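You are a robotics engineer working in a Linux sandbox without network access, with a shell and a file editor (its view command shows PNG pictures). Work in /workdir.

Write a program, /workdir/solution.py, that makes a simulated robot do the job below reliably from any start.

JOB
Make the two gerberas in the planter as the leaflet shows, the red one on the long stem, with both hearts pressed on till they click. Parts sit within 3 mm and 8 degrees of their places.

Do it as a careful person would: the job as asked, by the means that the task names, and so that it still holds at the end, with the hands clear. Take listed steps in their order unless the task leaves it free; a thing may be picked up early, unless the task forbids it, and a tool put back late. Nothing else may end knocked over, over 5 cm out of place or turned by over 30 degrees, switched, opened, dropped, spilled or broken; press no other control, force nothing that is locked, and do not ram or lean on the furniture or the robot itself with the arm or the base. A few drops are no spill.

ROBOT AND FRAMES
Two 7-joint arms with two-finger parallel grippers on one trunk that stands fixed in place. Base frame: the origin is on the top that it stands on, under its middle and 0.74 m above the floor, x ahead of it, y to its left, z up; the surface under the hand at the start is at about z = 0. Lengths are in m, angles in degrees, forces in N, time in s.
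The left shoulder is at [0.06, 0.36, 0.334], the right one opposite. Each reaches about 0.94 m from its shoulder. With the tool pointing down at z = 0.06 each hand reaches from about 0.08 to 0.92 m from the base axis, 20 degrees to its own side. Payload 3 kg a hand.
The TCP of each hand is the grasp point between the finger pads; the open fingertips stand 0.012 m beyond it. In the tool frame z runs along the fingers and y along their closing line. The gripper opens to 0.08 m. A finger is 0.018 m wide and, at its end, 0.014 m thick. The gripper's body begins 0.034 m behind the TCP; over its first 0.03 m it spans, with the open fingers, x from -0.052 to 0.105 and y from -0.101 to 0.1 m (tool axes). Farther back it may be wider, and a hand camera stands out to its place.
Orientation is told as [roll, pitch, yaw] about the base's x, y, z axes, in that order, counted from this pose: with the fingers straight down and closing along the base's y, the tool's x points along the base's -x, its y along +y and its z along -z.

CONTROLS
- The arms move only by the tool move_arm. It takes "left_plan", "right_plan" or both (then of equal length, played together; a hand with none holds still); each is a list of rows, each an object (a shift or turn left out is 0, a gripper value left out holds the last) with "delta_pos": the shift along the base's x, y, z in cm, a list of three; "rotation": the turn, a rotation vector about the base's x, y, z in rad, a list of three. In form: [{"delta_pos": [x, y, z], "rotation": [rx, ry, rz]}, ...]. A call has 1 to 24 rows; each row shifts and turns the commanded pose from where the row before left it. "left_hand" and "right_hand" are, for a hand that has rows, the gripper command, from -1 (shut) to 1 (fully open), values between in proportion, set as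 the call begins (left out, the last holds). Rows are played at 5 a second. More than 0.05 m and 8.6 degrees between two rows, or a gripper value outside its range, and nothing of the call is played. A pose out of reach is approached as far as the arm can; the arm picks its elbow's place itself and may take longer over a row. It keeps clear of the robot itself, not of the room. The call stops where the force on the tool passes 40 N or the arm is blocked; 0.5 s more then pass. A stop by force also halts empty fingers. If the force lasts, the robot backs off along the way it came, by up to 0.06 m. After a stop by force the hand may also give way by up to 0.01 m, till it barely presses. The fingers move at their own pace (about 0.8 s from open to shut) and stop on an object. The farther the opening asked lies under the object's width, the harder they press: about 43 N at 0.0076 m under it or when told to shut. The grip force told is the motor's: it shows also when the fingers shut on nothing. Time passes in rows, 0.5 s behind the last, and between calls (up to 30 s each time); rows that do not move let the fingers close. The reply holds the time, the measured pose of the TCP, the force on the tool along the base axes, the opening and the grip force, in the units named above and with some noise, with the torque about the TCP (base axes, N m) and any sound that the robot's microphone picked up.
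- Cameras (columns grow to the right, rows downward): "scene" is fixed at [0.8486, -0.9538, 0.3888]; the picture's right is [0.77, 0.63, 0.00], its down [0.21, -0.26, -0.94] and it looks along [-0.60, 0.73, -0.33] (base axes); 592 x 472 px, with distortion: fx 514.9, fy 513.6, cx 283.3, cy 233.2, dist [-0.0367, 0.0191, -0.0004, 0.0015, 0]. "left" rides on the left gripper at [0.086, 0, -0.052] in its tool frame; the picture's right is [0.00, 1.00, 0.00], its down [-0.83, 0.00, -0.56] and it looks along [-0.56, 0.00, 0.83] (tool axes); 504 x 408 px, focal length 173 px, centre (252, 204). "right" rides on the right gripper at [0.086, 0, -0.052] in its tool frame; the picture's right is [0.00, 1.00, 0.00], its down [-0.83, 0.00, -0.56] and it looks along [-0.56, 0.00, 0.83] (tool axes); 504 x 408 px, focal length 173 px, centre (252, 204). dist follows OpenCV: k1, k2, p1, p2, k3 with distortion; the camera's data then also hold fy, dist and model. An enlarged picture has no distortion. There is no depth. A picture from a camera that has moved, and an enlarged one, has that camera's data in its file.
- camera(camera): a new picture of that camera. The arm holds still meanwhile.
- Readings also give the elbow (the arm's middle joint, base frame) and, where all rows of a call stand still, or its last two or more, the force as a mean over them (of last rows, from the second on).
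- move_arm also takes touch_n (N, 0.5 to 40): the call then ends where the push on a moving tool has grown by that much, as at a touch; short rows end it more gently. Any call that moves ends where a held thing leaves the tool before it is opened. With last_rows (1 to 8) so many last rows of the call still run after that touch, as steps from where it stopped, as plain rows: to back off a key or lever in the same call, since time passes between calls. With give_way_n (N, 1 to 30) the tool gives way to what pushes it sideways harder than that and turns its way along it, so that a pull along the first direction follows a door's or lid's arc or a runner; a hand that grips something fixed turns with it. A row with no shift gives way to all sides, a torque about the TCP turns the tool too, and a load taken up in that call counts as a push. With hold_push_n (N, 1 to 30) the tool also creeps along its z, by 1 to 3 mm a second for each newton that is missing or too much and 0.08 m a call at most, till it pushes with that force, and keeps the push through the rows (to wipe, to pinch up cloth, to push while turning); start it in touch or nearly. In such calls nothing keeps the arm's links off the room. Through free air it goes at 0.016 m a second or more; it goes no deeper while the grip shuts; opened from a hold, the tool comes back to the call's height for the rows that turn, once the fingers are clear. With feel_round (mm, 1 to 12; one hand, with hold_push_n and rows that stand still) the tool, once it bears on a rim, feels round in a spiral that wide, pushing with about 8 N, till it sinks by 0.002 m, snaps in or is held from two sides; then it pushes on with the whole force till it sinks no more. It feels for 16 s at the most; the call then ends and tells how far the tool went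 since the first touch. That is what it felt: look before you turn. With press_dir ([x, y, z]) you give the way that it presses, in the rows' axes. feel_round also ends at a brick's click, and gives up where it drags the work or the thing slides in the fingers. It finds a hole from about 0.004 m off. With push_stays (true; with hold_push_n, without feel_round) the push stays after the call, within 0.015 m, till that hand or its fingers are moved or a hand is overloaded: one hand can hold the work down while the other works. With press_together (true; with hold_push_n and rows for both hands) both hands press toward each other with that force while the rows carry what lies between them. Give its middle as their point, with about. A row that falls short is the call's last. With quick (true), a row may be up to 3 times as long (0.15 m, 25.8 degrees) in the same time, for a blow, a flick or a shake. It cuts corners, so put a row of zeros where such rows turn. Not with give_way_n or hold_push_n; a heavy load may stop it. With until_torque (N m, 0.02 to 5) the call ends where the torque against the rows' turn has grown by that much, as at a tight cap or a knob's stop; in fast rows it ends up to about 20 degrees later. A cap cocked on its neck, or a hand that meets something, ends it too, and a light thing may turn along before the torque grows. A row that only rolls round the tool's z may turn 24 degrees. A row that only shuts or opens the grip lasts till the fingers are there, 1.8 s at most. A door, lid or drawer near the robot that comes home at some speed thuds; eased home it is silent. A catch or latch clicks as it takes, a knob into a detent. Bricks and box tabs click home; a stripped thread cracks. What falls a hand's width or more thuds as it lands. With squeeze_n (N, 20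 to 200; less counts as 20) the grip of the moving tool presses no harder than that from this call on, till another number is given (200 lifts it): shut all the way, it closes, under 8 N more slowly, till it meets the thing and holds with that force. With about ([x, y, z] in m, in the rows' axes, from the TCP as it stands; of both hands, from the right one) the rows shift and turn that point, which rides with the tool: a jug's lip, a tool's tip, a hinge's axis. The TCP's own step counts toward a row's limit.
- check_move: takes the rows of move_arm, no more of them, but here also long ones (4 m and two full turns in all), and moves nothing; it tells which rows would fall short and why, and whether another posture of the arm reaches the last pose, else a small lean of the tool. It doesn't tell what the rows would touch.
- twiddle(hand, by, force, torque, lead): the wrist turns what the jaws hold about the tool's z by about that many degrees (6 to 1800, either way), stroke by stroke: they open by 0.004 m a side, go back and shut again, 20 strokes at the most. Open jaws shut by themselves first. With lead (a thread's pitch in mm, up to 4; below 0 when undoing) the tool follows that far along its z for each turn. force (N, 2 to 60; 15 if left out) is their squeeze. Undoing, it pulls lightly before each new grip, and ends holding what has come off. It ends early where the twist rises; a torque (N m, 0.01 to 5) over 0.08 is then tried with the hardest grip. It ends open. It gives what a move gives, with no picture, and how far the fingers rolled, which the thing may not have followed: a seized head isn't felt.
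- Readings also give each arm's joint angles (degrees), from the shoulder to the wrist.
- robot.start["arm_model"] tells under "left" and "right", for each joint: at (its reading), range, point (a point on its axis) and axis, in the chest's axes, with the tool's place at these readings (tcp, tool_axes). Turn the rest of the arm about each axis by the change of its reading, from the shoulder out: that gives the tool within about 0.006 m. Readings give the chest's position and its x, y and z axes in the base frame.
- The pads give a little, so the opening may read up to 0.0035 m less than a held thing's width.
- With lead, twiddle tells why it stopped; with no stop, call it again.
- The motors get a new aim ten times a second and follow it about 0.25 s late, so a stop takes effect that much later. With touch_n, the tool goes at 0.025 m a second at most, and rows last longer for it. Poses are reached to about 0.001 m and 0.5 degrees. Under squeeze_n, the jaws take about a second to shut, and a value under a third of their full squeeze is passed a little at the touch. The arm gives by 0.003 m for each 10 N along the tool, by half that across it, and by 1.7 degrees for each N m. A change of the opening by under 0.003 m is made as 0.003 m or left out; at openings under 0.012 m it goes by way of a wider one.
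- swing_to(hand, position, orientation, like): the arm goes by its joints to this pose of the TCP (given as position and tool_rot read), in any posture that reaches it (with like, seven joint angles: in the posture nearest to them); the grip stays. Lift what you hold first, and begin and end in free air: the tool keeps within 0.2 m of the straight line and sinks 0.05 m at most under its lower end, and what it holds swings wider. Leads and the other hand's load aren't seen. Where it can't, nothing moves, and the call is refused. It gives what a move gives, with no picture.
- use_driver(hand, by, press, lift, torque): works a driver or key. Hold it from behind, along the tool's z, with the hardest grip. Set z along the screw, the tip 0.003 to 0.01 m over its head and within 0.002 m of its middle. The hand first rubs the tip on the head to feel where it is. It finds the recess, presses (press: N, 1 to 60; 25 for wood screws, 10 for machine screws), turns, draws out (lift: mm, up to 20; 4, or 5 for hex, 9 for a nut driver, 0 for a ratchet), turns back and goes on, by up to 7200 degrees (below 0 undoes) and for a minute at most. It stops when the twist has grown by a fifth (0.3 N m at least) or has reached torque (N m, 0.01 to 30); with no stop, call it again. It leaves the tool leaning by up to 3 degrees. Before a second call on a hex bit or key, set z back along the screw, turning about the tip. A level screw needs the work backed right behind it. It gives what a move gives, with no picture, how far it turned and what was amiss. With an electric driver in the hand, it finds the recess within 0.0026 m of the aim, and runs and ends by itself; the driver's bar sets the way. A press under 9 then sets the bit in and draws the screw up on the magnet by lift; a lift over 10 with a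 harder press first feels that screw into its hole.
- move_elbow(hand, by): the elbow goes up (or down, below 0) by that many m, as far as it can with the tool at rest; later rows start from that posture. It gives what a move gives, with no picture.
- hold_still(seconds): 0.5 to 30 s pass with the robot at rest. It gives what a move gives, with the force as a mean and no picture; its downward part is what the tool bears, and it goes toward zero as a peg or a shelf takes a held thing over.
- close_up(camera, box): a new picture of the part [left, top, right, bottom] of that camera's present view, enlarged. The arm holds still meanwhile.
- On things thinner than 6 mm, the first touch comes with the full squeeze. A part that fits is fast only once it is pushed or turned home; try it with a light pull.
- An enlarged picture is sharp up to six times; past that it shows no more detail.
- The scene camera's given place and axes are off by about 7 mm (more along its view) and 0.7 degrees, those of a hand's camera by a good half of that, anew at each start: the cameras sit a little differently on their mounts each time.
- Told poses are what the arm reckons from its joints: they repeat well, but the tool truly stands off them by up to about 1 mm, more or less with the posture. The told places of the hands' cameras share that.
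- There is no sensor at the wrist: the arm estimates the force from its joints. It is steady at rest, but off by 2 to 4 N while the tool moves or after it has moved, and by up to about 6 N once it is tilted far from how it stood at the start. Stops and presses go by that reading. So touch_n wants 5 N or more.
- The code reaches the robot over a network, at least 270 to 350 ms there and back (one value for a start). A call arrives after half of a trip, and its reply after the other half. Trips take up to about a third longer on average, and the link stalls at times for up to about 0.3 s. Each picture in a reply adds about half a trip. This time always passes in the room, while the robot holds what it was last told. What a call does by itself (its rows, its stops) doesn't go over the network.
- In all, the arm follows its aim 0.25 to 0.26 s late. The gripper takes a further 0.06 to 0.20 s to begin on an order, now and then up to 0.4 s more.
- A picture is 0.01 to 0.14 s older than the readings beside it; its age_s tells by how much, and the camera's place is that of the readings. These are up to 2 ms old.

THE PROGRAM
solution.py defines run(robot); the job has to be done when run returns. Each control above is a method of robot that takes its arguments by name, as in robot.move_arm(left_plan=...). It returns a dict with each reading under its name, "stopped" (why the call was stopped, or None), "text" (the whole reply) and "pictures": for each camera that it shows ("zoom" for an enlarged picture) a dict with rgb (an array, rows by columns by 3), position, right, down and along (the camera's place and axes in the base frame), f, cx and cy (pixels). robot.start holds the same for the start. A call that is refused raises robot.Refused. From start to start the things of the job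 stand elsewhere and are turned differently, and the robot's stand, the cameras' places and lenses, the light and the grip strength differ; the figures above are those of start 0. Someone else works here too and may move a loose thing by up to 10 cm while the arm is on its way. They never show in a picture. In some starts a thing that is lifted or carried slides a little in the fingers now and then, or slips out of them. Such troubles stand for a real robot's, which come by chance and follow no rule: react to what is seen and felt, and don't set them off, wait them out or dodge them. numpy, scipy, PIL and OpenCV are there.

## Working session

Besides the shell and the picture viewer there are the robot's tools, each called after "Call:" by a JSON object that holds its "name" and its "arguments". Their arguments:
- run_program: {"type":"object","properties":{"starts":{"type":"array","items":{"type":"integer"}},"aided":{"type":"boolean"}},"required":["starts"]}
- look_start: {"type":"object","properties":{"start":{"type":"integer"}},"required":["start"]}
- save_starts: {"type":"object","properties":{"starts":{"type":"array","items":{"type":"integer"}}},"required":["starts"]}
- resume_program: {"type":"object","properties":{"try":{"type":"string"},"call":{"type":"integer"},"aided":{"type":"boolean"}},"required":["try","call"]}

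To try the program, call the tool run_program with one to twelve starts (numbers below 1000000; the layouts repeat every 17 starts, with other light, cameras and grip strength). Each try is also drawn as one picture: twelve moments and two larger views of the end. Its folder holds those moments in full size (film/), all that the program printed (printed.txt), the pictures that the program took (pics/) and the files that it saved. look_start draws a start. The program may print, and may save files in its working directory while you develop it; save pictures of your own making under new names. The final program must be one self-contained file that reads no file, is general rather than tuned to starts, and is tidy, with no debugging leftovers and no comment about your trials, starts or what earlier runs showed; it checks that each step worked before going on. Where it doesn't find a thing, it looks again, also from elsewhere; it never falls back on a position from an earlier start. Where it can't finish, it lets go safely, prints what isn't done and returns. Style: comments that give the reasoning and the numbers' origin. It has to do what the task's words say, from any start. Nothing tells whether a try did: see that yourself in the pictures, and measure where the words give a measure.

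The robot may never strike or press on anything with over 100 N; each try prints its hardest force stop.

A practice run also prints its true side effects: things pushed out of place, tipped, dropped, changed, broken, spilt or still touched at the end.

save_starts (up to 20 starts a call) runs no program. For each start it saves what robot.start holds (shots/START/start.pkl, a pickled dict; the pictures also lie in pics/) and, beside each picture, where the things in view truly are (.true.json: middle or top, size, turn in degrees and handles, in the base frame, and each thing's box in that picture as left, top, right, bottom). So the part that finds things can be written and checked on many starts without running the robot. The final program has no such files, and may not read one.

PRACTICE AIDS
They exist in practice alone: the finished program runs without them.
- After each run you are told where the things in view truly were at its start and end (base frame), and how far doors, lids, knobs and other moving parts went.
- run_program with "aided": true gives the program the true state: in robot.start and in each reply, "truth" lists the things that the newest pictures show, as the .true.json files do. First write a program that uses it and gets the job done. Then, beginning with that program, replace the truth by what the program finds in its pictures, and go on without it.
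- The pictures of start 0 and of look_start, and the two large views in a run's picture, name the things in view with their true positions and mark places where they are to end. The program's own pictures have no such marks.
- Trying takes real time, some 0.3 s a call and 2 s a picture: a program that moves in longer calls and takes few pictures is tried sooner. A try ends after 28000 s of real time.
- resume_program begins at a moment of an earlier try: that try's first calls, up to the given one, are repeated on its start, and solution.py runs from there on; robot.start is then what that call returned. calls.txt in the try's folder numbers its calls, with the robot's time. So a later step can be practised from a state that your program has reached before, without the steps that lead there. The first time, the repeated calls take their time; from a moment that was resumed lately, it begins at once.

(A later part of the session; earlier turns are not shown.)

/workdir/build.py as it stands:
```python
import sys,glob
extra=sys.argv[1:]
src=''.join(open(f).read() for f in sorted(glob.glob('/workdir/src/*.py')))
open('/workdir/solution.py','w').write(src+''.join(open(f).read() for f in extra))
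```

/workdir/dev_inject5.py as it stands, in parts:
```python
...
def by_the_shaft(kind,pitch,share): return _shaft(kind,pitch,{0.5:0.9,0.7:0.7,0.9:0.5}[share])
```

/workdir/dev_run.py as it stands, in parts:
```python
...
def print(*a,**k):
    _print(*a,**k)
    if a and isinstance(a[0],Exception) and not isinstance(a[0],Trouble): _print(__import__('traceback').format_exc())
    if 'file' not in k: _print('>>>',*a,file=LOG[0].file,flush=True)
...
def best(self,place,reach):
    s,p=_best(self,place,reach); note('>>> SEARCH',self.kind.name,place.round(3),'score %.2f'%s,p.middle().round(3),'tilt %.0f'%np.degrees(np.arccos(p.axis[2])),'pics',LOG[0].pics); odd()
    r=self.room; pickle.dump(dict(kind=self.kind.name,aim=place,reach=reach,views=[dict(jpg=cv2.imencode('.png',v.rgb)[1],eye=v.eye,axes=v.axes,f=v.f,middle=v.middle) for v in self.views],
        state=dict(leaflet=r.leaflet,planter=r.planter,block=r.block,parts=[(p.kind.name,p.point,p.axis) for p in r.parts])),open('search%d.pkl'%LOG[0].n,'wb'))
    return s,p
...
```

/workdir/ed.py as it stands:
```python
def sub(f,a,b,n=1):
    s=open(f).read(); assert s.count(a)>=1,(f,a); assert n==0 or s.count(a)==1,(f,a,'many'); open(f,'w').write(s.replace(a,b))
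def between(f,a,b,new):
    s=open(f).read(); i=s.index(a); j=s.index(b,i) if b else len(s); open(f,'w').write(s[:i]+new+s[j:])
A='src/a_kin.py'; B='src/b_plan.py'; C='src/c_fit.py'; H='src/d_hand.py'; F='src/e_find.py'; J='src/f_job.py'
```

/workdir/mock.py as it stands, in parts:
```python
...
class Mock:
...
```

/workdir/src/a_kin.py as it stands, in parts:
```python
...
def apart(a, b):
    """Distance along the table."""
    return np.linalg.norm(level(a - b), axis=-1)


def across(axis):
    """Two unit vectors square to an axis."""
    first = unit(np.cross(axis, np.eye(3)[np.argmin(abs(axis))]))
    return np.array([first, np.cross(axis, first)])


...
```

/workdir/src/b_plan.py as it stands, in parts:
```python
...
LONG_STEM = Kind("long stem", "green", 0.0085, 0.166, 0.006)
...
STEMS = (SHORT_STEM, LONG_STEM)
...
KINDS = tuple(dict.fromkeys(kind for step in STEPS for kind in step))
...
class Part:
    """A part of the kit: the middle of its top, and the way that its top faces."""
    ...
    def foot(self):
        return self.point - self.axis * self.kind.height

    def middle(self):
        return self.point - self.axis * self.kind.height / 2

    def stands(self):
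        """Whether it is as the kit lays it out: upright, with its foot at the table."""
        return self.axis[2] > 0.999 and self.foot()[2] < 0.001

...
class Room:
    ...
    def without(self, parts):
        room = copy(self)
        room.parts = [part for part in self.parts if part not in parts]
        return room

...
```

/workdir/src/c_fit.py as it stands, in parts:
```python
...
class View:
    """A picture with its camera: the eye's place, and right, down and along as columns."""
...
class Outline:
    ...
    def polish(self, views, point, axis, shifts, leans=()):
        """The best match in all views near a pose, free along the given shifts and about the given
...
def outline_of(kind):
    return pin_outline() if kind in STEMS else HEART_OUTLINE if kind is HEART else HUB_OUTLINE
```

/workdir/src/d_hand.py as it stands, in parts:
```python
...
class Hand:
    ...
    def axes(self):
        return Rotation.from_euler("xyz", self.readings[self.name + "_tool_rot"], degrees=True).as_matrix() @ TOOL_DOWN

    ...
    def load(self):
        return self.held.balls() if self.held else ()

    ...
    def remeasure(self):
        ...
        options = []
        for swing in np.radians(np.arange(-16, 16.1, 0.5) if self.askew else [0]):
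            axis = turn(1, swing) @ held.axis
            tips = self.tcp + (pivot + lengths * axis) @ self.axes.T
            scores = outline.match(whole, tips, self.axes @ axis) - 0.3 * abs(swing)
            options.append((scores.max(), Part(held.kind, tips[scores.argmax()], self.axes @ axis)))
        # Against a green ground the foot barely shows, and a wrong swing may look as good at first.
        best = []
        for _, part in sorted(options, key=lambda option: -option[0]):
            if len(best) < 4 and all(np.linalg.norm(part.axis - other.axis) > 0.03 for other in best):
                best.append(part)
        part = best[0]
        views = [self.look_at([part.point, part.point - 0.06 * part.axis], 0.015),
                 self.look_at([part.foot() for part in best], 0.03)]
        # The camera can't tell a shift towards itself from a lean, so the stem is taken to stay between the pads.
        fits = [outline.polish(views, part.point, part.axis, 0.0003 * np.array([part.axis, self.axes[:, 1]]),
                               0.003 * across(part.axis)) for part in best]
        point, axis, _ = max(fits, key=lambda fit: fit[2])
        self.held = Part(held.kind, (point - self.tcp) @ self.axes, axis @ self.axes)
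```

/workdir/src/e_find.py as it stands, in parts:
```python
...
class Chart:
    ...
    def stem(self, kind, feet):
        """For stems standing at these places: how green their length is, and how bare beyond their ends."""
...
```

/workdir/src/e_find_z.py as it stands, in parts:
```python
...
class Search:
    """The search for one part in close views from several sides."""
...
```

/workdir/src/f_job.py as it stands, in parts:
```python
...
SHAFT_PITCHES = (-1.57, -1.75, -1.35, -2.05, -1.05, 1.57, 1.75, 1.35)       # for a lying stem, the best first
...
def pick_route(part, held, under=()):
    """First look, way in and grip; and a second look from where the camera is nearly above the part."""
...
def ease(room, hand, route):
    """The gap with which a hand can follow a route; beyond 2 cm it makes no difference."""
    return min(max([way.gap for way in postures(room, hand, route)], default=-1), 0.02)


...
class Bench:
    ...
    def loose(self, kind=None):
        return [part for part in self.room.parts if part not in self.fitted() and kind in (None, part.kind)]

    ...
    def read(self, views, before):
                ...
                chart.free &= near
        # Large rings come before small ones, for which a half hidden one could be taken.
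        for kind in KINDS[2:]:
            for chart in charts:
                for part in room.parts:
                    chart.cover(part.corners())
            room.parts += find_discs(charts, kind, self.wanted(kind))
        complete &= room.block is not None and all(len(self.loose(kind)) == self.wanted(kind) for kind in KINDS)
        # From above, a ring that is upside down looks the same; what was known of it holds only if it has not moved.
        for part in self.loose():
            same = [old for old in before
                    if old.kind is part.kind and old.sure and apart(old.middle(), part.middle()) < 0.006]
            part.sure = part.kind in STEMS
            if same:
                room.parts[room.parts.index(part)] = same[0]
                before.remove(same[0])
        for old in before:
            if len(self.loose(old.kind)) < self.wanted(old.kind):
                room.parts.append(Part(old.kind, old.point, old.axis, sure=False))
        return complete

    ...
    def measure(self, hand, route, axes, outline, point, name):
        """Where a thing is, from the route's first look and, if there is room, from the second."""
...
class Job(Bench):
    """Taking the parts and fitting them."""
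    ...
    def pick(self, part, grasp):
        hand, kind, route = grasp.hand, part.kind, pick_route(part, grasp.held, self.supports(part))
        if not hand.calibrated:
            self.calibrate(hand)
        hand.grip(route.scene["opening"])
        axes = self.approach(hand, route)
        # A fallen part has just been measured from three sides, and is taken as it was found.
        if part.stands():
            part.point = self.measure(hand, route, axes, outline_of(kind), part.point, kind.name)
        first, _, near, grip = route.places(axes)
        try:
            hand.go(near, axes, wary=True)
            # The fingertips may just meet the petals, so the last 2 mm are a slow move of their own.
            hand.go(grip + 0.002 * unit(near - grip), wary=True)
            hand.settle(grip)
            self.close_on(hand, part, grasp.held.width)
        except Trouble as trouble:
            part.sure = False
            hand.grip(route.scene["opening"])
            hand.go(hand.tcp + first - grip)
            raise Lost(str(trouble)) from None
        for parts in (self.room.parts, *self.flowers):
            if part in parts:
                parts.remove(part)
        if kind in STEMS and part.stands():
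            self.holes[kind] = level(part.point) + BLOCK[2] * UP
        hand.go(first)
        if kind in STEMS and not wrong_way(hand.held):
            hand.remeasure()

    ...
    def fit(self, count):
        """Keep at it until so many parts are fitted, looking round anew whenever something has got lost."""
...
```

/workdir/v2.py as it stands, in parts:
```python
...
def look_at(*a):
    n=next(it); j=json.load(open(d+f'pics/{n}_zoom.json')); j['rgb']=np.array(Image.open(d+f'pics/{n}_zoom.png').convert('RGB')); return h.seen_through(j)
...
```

View /workdir/runs/048_start188/film.png

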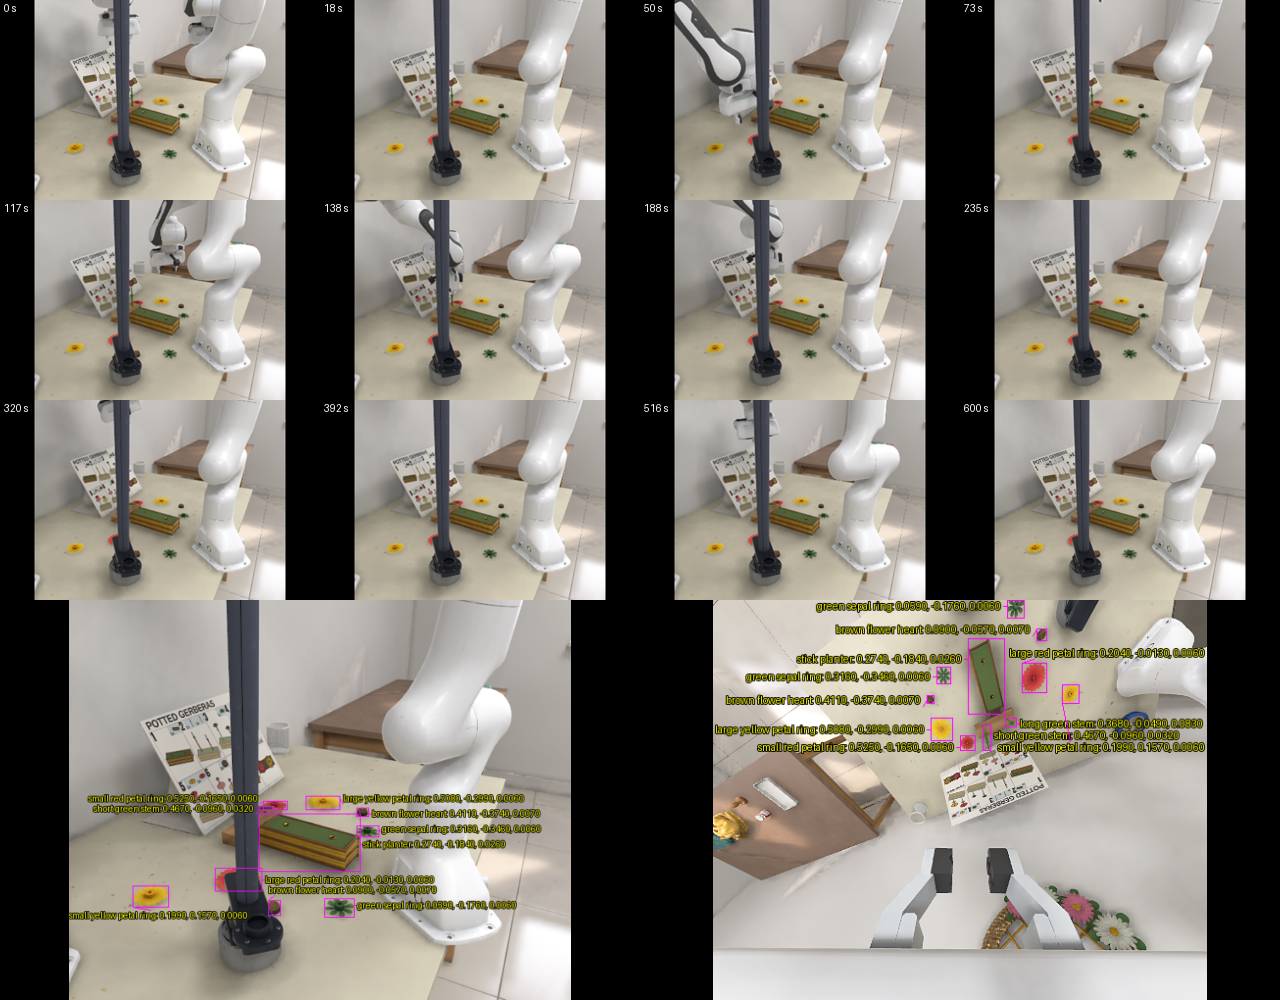

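```bash
cd /workdir && sed -n 140,208p src/e_find.py; cat src/e_find_z.py; sed -n 292,302p src/f_job.py; grep -h "SEARCH" runs/048_start186/log.txt | tail -3; python3 -c "
from PIL import Image
import glob
f=sorted(glob.glob('runs/048_start186/pics/*.png'))[-3:]
ims=[Image.open(x) for x in f]; o=Image.new('RGB',(1512,408))
for i,m in enumerate(ims): o.paste(m,(504*i,0))
o.save('/tmp/m.png')"
```

```text
            score[apart(GRID, place) < kind.radius + 0.01] = 0
        return found

    def oblong(self, colour, height, size, known):
        """Score, middle and yaw of the best rectangle of a colour.
        A half hidden one fits in many places, so the known place, if any, has a head start."""
        mask, best = self.mask(colour, height), (0, GRID[0, 0], known[1] if known else 0)
        offsets = np.moveaxis(np.mgrid[-56:57, -56:57], 0, -1) * CELL
        for step, count in ((10, 9), (1.5, 4)):
            for yaw in best[2] + np.radians(step) * np.arange(-count, count + 1):
                over = (abs(offsets @ turn(2, yaw)[:2, :2]) - size / 2).max(-1)
                score = contrast(mask, over < 0, (over > 0.002) & (over < 0.012))
                if known and abs(np.sin(yaw - known[1])) < 0.04:
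                    score += 0.08 * (apart(GRID, known[0]) < 0.004)
                best = max(best, (score.max(), GRID.reshape(-1, 3)[score.argmax()], yaw), key=lambda option: option[0])
        return best

    def stem(self, kind, feet):
        """For stems standing at these places: how green their length is, and how bare beyond their ends."""
        def green(heights):
            return self.shows("green", feet[:, None] + heights[:, None] * UP).mean(1)

        beyond = np.r_[np.linspace(0, 0.018, 6), kind.height + np.linspace(0.012, 0.035, 8)]
        return green(np.linspace(BLOCK[2] + 0.005, kind.height, 30)) - 0.5 * green(beyond)


def contrast(mask, inside, outside):
    return cv2.filter2D(mask, -1, inside / inside.sum() - outside / outside.sum(), borderType=cv2.BORDER_CONSTANT)


def find_box(charts, colour, height, size, known):
    """Middle and yaw of a box from the views that show it about as well as the best one, or None."""
    found = sorted((chart.oblong(colour, height, size, known) for chart in charts), key=lambda option: -option[0])
    score, middle, _ = found[0]
    found = [option for option in found if option[0] > score - 0.1 and apart(option[1], middle) < 0.025]
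    if score < 0.5:
        return None
    _, middles, yaws = map(np.array, zip(*found))
    # A box is the same after half a turn, so twice its yaw is averaged.
    return middles.mean(0), np.angle(np.exp(2j * yaws).sum()) / 2


def find_stems(charts, block, kinds):
    """Stems of these kinds in the block's two holes, as far as they show."""
    near = np.mgrid[-0.014:0.0141:0.001, -0.014:0.0141:0.001, 0:1].reshape(3, -1).T
    found = {}
    for side in (-1, 1):
        feet = level(block[0]) + side * HOLE_PITCH / 2 * heading(block[1]) + near
        for kind in kinds:
            # Each view may be off by a few millimetres, so each finds its own best place.
            scores = [chart.stem(kind, feet) - 8 * apart(near, 0) for chart in charts]
            weights = np.array([max(score.max(), 0.01) ** 4 for score in scores])
            foot = np.average([feet[score.argmax()] for score in scores], axis=0, weights=weights)
            found[side, kind] = np.mean([score.max() for score in scores]), Part(kind, foot + kind.height * UP)
    options = [[found[key] for key in zip(sides, kinds)] for sides in ((-1, 1), (1, -1))]
    return [part for score, part in max(options, key=lambda option: sum(score for score, _ in option)) if score > 0.3]


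def find_discs(charts, kind, count, foot=0.0):
    """The best so many rings or hearts of a kind that lie at a height."""
    widest = foot + (0.007 if kind is HEART else 0.003)
    sightings = sorted((disc for chart in charts for disc in chart.discs(kind, widest)), key=lambda disc: -disc[0])
    parts = []
    while sightings and len(parts) < count:
        score, place = sightings[0]
        same = [p for s, p in sightings if s > score - 0.1 and apart(p, place) < 0.025]
        parts.append(Part(kind, np.mean(same, axis=0) + (foot + kind.height) * UP))
        sightings = [(s, p) for s, p in sightings if apart(p, place) > 0.025]
    return parts


# ---------------------------------------------------------------- parts that lie anyhow

# A part as it looks from one of its ends (way: 1 from the top, -1 from the foot), with heights counted from that end.
# edges: what shows there; inner and outer: just within and without its silhouette;
# skin: points of its patterned surface.
Figure = namedtuple("Figure", "way edges inner outer skin")


def dish(inner, outer, height, sag=0.0):
    """Points spread over a ring, which sinks by the sag towards its rim."""
    k = np.arange(160)
    radius = np.sqrt(inner ** 2 + (outer ** 2 - inner ** 2) * k / 160)
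    return np.c_[radius * np.cos(2.4 * k), radius * np.sin(2.4 * k), height - sag * (radius / outer) ** 2]


def figures(kind):
    """How a part looks from either end; radii and heights as for the outlines above."""
    if kind in STEMS:
        def rod(more):
            flanks = [(0.003, 0, 0.003, -PIN, 1), (0.0085, -PIN, 0.004, -0.056, 1),
                      (0.004, -0.06, 0.004, -kind.height, 2)]
            return Outline([(0.001, end, 0, 360, 0.4) for end in (1.5 * more, -kind.height - 1.5 * more)],
                           [(r0 + more, h0, r1 + more, h1, weight) for r0, h0, r1, h1, weight in flanks])

        edges = Outline([], stem_outline(kind).sides + [(0.0085, -PIN - 0.002, 0.004, -0.056, 0.5)])
        return [Figure(1, edges, rod(-0.002), rod(0.002), None)]
    if kind is HEART:
        def drum(more, upper, lower):
            radius = 0.014 + more
            return Outline([(radius, upper, 90, 270, 1), (radius, lower, -90, 90, 1)],
                           [(radius, upper, radius, lower, 0.4)])

        foot = Outline([(0.0138, 0, 90, 270, 0.6), (0.014, -0.01, -90, 90, 0.4), (0.003, -0.001, 0, 360, 1)],
                       rough=0.0005)
        dome = dish(0, 0.012, 0, 0.003)
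        return [Figure(1, HEART_OUTLINE, drum(-0.003, -0.004, -0.012), drum(0.003, -0.002, -0.014), dome),
                Figure(-1, foot, drum(-0.003, -0.002, -0.01), drum(0.003, 0, -0.012), dish(0, 0.007, 0))]
    foot = Outline([(0.0094, 0, 0, 360, 1), (0.0032, -0.0012, 0, 360, 1), (0.0044, 0, 0, 360, 0.3)])
    return [Figure(way, edges, Outline([(r, height, 0, 360, 1) for r in (kind.radius - 0.007, kind.radius / 2)]),
                   Outline([(kind.radius + 0.002, height, 0, 360, 1)]), dish(0.012, kind.radius - 0.003, height))
            for way, edges, height in ((1, HUB_OUTLINE, -0.0085), (-1, foot, -0.002))]


class Search:
    """The search for one part in close views from several sides."""

    def __init__(self, views, kind, room):
        self.views, self.kind, self.room = views, kind, room
        self.colours = [Chart(view, room).strange(kind.colour, room) for view in views]
        self.greys = [np.log(view.rgb.mean(2, dtype=np.float32) + 20) for view in views]

    def score(self, figure, middle, axis, slack):
        """How well the views bear out poses that are right within the slack.

        Colour and edges give up to 1 each, and the views' agreement on the pattern up to 0.5;
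        so it takes more than one of them to get well over 1."""
        kind, inner, outer, shape, patterns = self.kind, 0, 0, 0, []
        end = middle + axis * kind.height / 2
        for view, colour, grey in zip(self.views, self.colours, self.greys):
            def blurred(image, blur):
                return cv2.GaussianBlur(image, (0, 0), blur * view.scale(middle))

            def coloured(outline):
                pixels, normals = outline.drawn(view, end, axis)
                return dot(looked_up(colour, pixels), np.linalg.norm(normals, axis=-1))

            colour = blurred(colour, max(slack, 0.0007))
            inner, outer = inner + coloured(figure.inner), outer + coloured(figure.outer)
            shape += figure.edges.match(view, end, axis, slack / 2)
            if kind not in STEMS:
                first = unit(np.cross(axis, heading(1)))
                skin = view.pixels(end[:, None] + figure.skin @ np.stack([first, np.cross(axis, first), axis], -2))
                pattern = blurred(grey, max(slack / 2, 0.0005)) - blurred(grey, max(2 * slack, 0.002))
                patterns.append(unit(np.tanh(10 * looked_up(pattern, skin))))
        shape += 0.5 * sum(dot(a, b) for a, b in zip(patterns, patterns[1:] + patterns[:1]))
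        # Any printed or round thing has a pattern and edges, so they count only where the colour is right.
        score = inner - outer + shape * np.minimum(2 * inner / len(self.views), 1)
        # It can't reach into the table, nor be in the place of another part.
        sunk = np.maximum(self.half_height(axis) - middle[:, 2] - 0.004, 0)
        taken = np.any([np.linalg.norm(middle - part.middle(), axis=1) < (0.016 if part.kind is HEART else 0.007)
                        for part in self.room.parts], axis=0)
        return score / len(self.views) - 40 * sunk - taken

    def half_height(self, axis):
        return self.kind.height / 2 * abs(axis[..., 2]) + 0.9 * self.kind.radius * apart(axis, 0)

    def evolve(self, figure, place, reach):
        """Breed poses from a scatter round a place, looking ever more sharply. Half of them begin lying flat."""
        rng, kind = np.random.default_rng(0), self.kind
        count = 30000 if kind in STEMS else 5000        # a thin thing is the more easily missed
        middle, propped = level(place + rng.uniform(-reach, reach, (count, 3))), rng.integers(2, size=count)
        if kind in STEMS:
            lean = np.pi / 2 + propped * rng.normal(0, 0.3, count)
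        else:
            lean = propped * rng.uniform(0, np.pi / 2, count)
        axis = (turn(2, rng.uniform(0, 2 * np.pi, count)) @ turn(1, lean))[..., 2]
        ground = place[2] if place[2] > PLANTER[2] + 0.03 else self.room.ground(middle)
        middle[:, 2] = ground + self.half_height(axis) + propped * rng.uniform(-0.005, 0.01, count)
        for slack in np.geomspace(0.004, 0.00015, 16):
            scores = self.score(figure, middle, axis, slack)
            best = np.argsort(-scores)[:40]
            steps = rng.normal(0, slack, (2, 12, 40, 3)) * np.linspace(0, 1.5, 12)[:, None, None]
            middle = np.vstack(middle[best] + steps[0])
            axis = unit(np.vstack(axis[best] + steps[1] / max(kind.radius, kind.height / 2)))
            if kind in STEMS:
                axis[40:80] *= -1       # it is nearly alike from both ends
        return scores.max(), middle[0], axis[0] * figure.way

    def best(self, place, reach):
        """The score and the pose of what is most like the part within reach of a place."""
        score, middle, axis = max((self.evolve(figure, place, reach) for figure in figures(self.kind)),
                                  key=lambda found: found[0])
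        half, ground = self.kind.height / 2, self.room.ground(middle)
        # The height tells more surely than the lean that it lies flat.
        if abs(axis[2]) > 0.96 and middle[2] < ground + half + 0.002:
            axis, middle[2] = UP * np.sign(axis[2]), middle[2] if ground else half
        return score, Part(self.kind, middle + half * axis, axis)


def hiding_places(charts, kind, room, near):
    """Where to look for a missing part, the likeliest first: where views from above show its colour
    unaccounted for; then on and round the planter, whose colours and flowers may hide it."""
    found = []
    for chart in charts:
        strange = (chart.strange(kind.colour, room) == 1).astype(np.uint8)
        strange = cv2.morphologyEx(strange, cv2.MORPH_OPEN, np.ones((3, 3)))
        _, _, sizes, pixels = cv2.connectedComponentsWithStats(strange)
        for size, pixel in zip(sizes[1:, cv2.CC_STAT_AREA], pixels[1:]):
            ray = np.linspace(chart.view.at_height(pixel, 0.2), chart.view.at_height(pixel, 0.01), 60)
            # A sixth of a heart has 1 square centimetre, a large ring 65.
            if 0.0001 < size / chart.view.scale(ray[-1]) ** 2 < 0.009 and work_area(room, ray[-1]):
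                found.append(ray[np.argmax(np.append(room.distance(ray[:-1]) < 0.006, True))])
    found = [place for place in found if apart(place, near) < FALL]

    def doubt(place):
        # The part itself lies near the hand, and shows in most views.
        return apart(place, near) / 0.2 - 3 * sum(apart(np.array(found), place) < 0.03) / len(charts)

    places = []
    for place in sorted(found, key=doubt):
        if len(places) < 4 and all(apart(place, other) > 0.04 for other in places):
            places.append(place)
    middle, yaw = room.planter
    round_it = [middle + turn(2, yaw) @ [x, y, -0.03 * bool(y)] for y in (0, 0.07, -0.07) for x in (-0.08, 0, 0.08)]
    heads = [part.point for part in room.parts if part.kind is SEPAL and part.point[2] > 0.1]
    return places[:2] + sorted(places[2:] + round_it + heads + [level(near)], key=lambda place: apart(place, near))
            # A part is moved by 0.1 m at most, or falls near the hand; what shows farther off is something else.
            near = apart(GRID, self.lost_at) < FALL
            for old in before:
                near |= apart(GRID, old.point) < 0.16
            for chart in charts:
                chart.free &= near
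        # Large rings come before small ones, for which a half hidden one could be taken.
        for kind in KINDS[2:]:
            for chart in charts:
                for part in room.parts:
                    chart.cover(part.corners())
>>> SEARCH long stem [0.38  0.157 0.01 ] score 1.68 [0.378 0.157 0.007] tilt 88 pics 149
>>> SEARCH long stem [0.378 0.157 0.007] score 1.61 [0.378 0.156 0.007] tilt 88 pics 193
>>> SEARCH long stem [0.378 0.156 0.007] score 1.71 [0.379 0.157 0.007] tilt 88 pics 237
```

View /tmp/m.png

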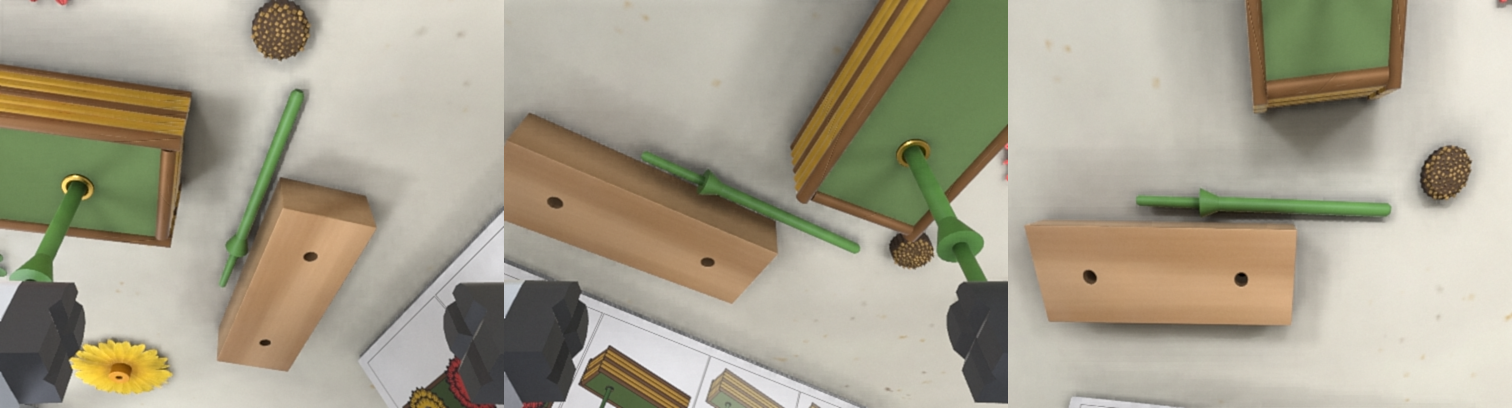

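```bash
cd /workdir && PYTHONPATH=. python3 - <<'E'
from ed import *
sub(J,'''        if part.stands():
            part.point = self.measure(hand, route, axes, outline_of(kind), part.point, kind.name)
''','''        if part.stands():
            try:
                part.point = self.measure(hand, route, axes, outline_of(kind), part.point, kind.name)
            except Lost:
                part.sure = False
                raise
''')
sub(J,'''        # From above, a ring that is upside down looks the same; what was known of it holds only if it has not moved.
        for part in self.loose():
            same = [old for old in before
                    if old.kind is part.kind and old.sure and apart(old.middle(), part.middle()) < 0.006]
            part.sure = part.kind in STEMS
            if same:
''','''        # From above, a ring that is upside down looks the same; what was known of it holds only if it has not moved.
        # A stem that lies across its hole may seem to stand in it, so a doubt about it holds as well.
        for part in self.loose():
            alike = [(apart(old.middle(), part.middle()), old) for old in before if old.kind is part.kind]
            same = [old for off, old in alike if old.sure and off < 0.006]
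            part.sure = part.kind in STEMS and all(old.sure or off > 0.012 for off, old in alike)
            if same:
''')
sub(H,'''        point, axis, _ = max(fits, key=lambda fit: fit[2])
        self.held = Part(held.kind, (point - self.tcp) @ self.axes, axis @ self.axes)
''','''        point, axis, _ = max(fits, key=lambda fit: fit[2] - 0.3 * np.linalg.norm(fit[1] - part.axis))
        self.held = Part(held.kind, (point - self.tcp) @ self.axes, axis @ self.axes)
        # Its lean is certain again once two looks agree within about a degree.
        self.askew = self.askew and np.linalg.norm(self.held.axis - held.axis) > 0.02
''')
sub(H,'''        for _, part in sorted(options, key=lambda option: -option[0]):
            if len(best) < 4 and all(np.linalg.norm(part.axis - other.axis) > 0.03 for other in best):
                best.append(part)
        part = best[0]
        views = [self.look_at([part.point, part.point - 0.06 * part.axis], 0.015),
                 self.look_at([part.foot() for part in best], 0.03)]
        # The camera can't tell a shift towards itself from a lean, so the stem is taken to stay between the pads.
        fits = [outline.polish(views, part.point, part.axis, 0.0003 * np.array([part.axis, self.axes[:, 1]]),
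                               0.003 * across(part.axis)) for part in best]
''','''        for _, stem in sorted(options, key=lambda option: -option[0]):
            if len(best) < 4 and all(np.linalg.norm(stem.axis - other.axis) > 0.03 for other in best):
                best.append(stem)
        views = [self.look_at([best[0].point, best[0].point - 0.06 * best[0].axis], 0.015),
                 self.look_at([stem.foot() for stem in best], 0.03)]
        # The camera can't tell a shift towards itself from a lean, so the stem is taken to stay between the pads.
        fits = [outline.polish(views, stem.point, stem.axis, 0.0003 * np.array([stem.axis, self.axes[:, 1]]),
                               0.003 * across(stem.axis)) for stem in best]
''')
E
awk 'length>120' src/*.py; python3 v2.py | head -1; sed -n '/def remeasure/,$p' src/d_hand.py
cat > v3.py <<'E'
from mock import *
import glob
d='runs/048_start186/'; f=sorted(glob.glob(d+'search*.pkl'),key=lambda x:int(x.split('search')[1][:-4]))[-1]
s=pickle.load(open(f,'rb')); K={k.name:k for k in KINDS}
job=Job(Mock(16)); r=job.room; st=s['state']; r.leaflet,r.planter,r.block=st['leaflet'],st['planter'],st['block']; r.parts=[Part(K[n],p,a) for n,p,a in st['parts']]
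job.flowers[0].extend(p for p in r.parts if p.point[2]>.1)
views=[View(dict(rgb=cv2.imdecode(v['jpg'],1),f=v['f'],cx=v['middle'][0]+.5,cy=v['middle'][1]+.5),v['eye'],v['axes']) for v in s['views']]
sc,p=Search(views,LONG_STEM,r).best(s['aim'],s['reach']); print(sc,p.point,p.axis); r.parts.append(p)
SCANT=-0.05
for room,name in((r,'all'),(r.without([q for q in r.parts if q is not p]),'bare')):
  for share in (.1,.5,.7,.9,.97):
    print(name,share,[round(1000*max(ease(room,h,pick_route(p,by_the_shaft(LONG_STEM,pitch,share))) for h in job.hands)) for pitch in SHAFT_PITCHES+(1.05,2.05,-2.3,2.3,-.8,.8)])
E
python3 v3.py
```

```text
[-0.06866702  0.6816109  -3.93393076] [ -1.00229905   0.1147532  -57.28689709] 0.7401785850524902
    def remeasure(self):
        """Find how the held part sits now. Its weight may have drawn it down along its axis,
        and a stem that has met something may have swung about the closing line, which the pads hold least."""
        held, part = self.held, self.carried()
        if held.kind not in STEMS:
            seen = self.sighted(Part(held.kind, held.point - self.bias, held.axis), np.cross(CLOSING, held.axis))
            if seen is None:
                self.askew = True
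                raise Trouble(f"the {held.kind.name} is not between the fingers as it should be")
            held.point += held.axis * ((seen.point + self.bias - held.point) @ held.axis)
            return
        outline, whole = stem_outline(held.kind), self.look_at([part.point, part.foot() - 0.03 * part.axis], 0.015)
        length = held.point @ held.axis
        pivot, lengths = held.point - length * held.axis, length + np.arange(-0.03, 0.005, 0.0005)[:, None]
        options = []
        for swing in np.radians(np.arange(-16, 16.1, 0.5) if self.askew else [0]):
            axis = turn(1, swing) @ held.axis
            tips = self.tcp + (pivot + lengths * axis) @ self.axes.T
            scores = outline.match(whole, tips, self.axes @ axis) - 0.3 * abs(swing)
            options.append((scores.max(), Part(held.kind, tips[scores.argmax()], self.axes @ axis)))
        # Against a green ground the foot barely shows, and a wrong swing may look as good at first.
        best = []
        for _, stem in sorted(options, key=lambda option: -option[0]):
            if len(best) < 4 and all(np.linalg.norm(stem.axis - other.axis) > 0.03 for other in best):
                best.append(stem)
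        views = [self.look_at([best[0].point, best[0].point - 0.06 * best[0].axis], 0.015),
                 self.look_at([stem.foot() for stem in best], 0.03)]
        # The camera can't tell a shift towards itself from a lean, so the stem is taken to stay between the pads.
        fits = [outline.polish(views, stem.point, stem.axis, 0.0003 * np.array([stem.axis, self.axes[:, 1]]),
                               0.003 * across(stem.axis)) for stem in best]
        point, axis, _ = max(fits, key=lambda fit: fit[2] - 0.3 * np.linalg.norm(fit[1] - part.axis))
        self.held = Part(held.kind, (point - self.tcp) @ self.axes, axis @ self.axes)
        # Its lean is certain again once two looks agree within about a degree.
        self.askew = self.askew and np.linalg.norm(self.held.axis - held.axis) > 0.02
1.7083853670397418 [0.31829811 0.10016587 0.01004839] [-0.72640817 -0.68642831  0.03387247]
all 0.1 [-1000, -1000, -1000, -1000, -1000, -1000, -1000, -1000, -1000, -1000, -1000, -1000, -1000, -1000]
all 0.5 [-1000, -1000, -1000, -1000, -1000, -1000, -1000, -1000, -1000, -1000, -1000, -1000, -1000, -1000]
all 0.7 [-1000, -1000, -1000, -1000, -1000, -1000, -1000, -1000, -1000, -1000, -1000, -1000, -1000, -1000]
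all 0.9 [-1000, -1000, -1000, -1000, -1000, -1000, -1000, -1000, -1000, -1000, -1000, -1000, -1000, -1000]
all 0.97 [-1000, -1000, -1000, -1000, -1000, -1000, -1000, -1000, -1000, -1000, -1000, -1000, -1000, -1000]
bare 0.1 [-1000, -1000, -1000, -1000, -1000, -1000, -1000, -1000, -1000, -1000, -1000, -1000, -1000, -1000]
bare 0.5 [-1000, -1000, -1000, -1000, -1000, -1000, -1000, -1000, -1000, -1000, -1000, -1000, -1000, -1000]
bare 0.7 [-1000, -1000, -1000, -1000, -1000, -1000, -1000, -1000, -1000, -1000, -1000, -1000, -1000, -1000]
bare 0.9 [-1000, -1000, -1000, -1000, -1000, -1000, -1000, -1000, -1000, -1000, -1000, -1000, -1000, -1000]
bare 0.97 [-1000, -1000, -1000, -1000, -1000, -1000, -1000, -1000, -1000, -1000, -1000, -1000, -1000, -1000]
```

```bash
cd /workdir && sed -i 's/^SCANT=-0.05/import mock; mock.SCANT=-0.05/' v3.py && python3 v3.py; grep -n "HAND_BALLS\|def balls" -A26 src/a_kin.py | sed -n 1,50p; sed -n '/^# The arm.s shape/,/^class Arm/p' src/a_kin.py | head -40
```

```text
1.7083853670397418 [0.31829811 0.10016587 0.01004839] [-0.72640817 -0.68642831  0.03387247]
all 0.1 [-14, -14, -14, -17, -17, -14, -14, -14, -17, -17, -1000, -1000, -1000, -1000]
all 0.5 [-17, -1000, -18, -1000, -1000, -17, -1000, -18, -1000, -1000, -1000, -1000, -1000, -1000]
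all 0.7 [-8, -1000, -1000, -1000, -1000, -8, -1000, -1000, -1000, -1000, -1000, -1000, -1000, -1000]
all 0.9 [-1000, -1000, -1000, -1000, -1000, -1000, -1000, -1000, -1000, -1000, -1000, -1000, -1000, -1000]
all 0.97 [-1000, -1000, -1000, -1000, -1000, -1000, -1000, -1000, -1000, -1000, -1000, -1000, -1000, -1000]
bare 0.1 [-14, -14, -14, -17, -17, -14, -14, -14, -17, -17, -1000, -1000, -1000, -1000]
bare 0.5 [-17, -1000, -18, -1000, -1000, -17, -1000, -18, -1000, -1000, -1000, -1000, -1000, -1000]
bare 0.7 [-6, -1000, -1000, -1000, -1000, -6, -1000, -1000, -1000, -1000, -1000, -1000, -1000, -1000]
bare 0.9 [-1000, -1000, -1000, -1000, -1000, -1000, -1000, -1000, -1000, -1000, -1000, -1000, -1000, -1000]
bare 0.97 [-1000, -1000, -1000, -1000, -1000, -1000, -1000, -1000, -1000, -1000, -1000, -1000, -1000, -1000]
200:    def balls(self, q, opening=0.05, load=()):
201-        """Middles and radii of balls that cover the arm, and the link that each belongs to.
202-        The fingers count as link 7; the load, given as (x, y, z, radius) in the tool's axes, as link 8."""
203-        fingers = [(7, x, side * (opening / 2 + out), z, radius) for side in (-1, 1)
204-                   for x, out, z, radius in FINGER_BALLS]
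205-        table = np.array(ARM_BALLS + fingers + [(8, *ball) for ball in load])
206-        link = table[:, 0].astype(int)
207-        table[link < 6, 2] *= self.sign[0]
208-        middles = [origin[..., None, :] + table[np.minimum(link, 6) == k, 1:4] @ np.swapaxes(axes, -1, -2)
209-                   for k, (origin, axes) in enumerate(self.frames(q))]
210-        return np.concatenate(middles, -2), table[:, 4], link
211-
212-
213-# (link, x, y, z, radius) in the links' axes, as the castings and the hand measure in the scene camera.
214-ARM_BALLS = (
215-    [(0, 0, y, z, 0.062) for y, z in ((0, -0.16), (-0.01, -0.1), (-0.04, -0.04), (-0.07, 0))]
216-    + [(1, 0, y, z, 0.06) for y, z in ((0.07, 0), (0.04, 0.05), (0, 0.11), (0, 0.17))]
217-    + [(2, x, y, z, 0.058) for x, y, z in ((0, 0, -0.09), (0.035, 0.03, -0.04), (0.082, 0.055, 0))]
218-    + [(3, x, y, z, 0.058) for x, y, z in ((0, -0.055, 0), (-0.04, -0.03, 0.04), (-0.082, 0, 0.09))]
219-    + [(4, 0, y, z, r) for y, z, r in ((0, -0.23, 0.058), (0.035, -0.18, 0.05), (0.065, -0.13, 0.04),
220-                                       (0.08, -0.07, 0.042), (0.08, 0, 0.05), (0.035, 0, 0.05))]
221-    + [(5, x, 0, z, r) for x, z, r in ((0, 0, 0.055), (-0.088, -0.03, 0.052), (-0.088, 0.02, 0.052),
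222-                                       (-0.088, 0.07, 0.048))]
223-    + [(6, 0, y, -0.054, 0.022) for y in (-0.079, -0.053, -0.026, 0, 0.026, 0.053, 0.079)]
224-    + [(6, 0, y, -0.08, 0.028) for y in (-0.073, -0.037, 0, 0.037, 0.073)]
225-    + [(6, x, y, -0.043, 0.01) for x in (-0.009, 0.009) for y in (-0.092, 0.092)]
226-    + [(6, -0.036, 0, -0.06, 0.021), (6, -0.036, 0, -0.076, 0.021), (6, 0.092, 0, -0.062, 0.023),
```

```bash
cd /workdir && python3 build.py dev_truth.py dev_log.py dev_run.py && cp -r src src_bak11
```

```text
(no output)
```

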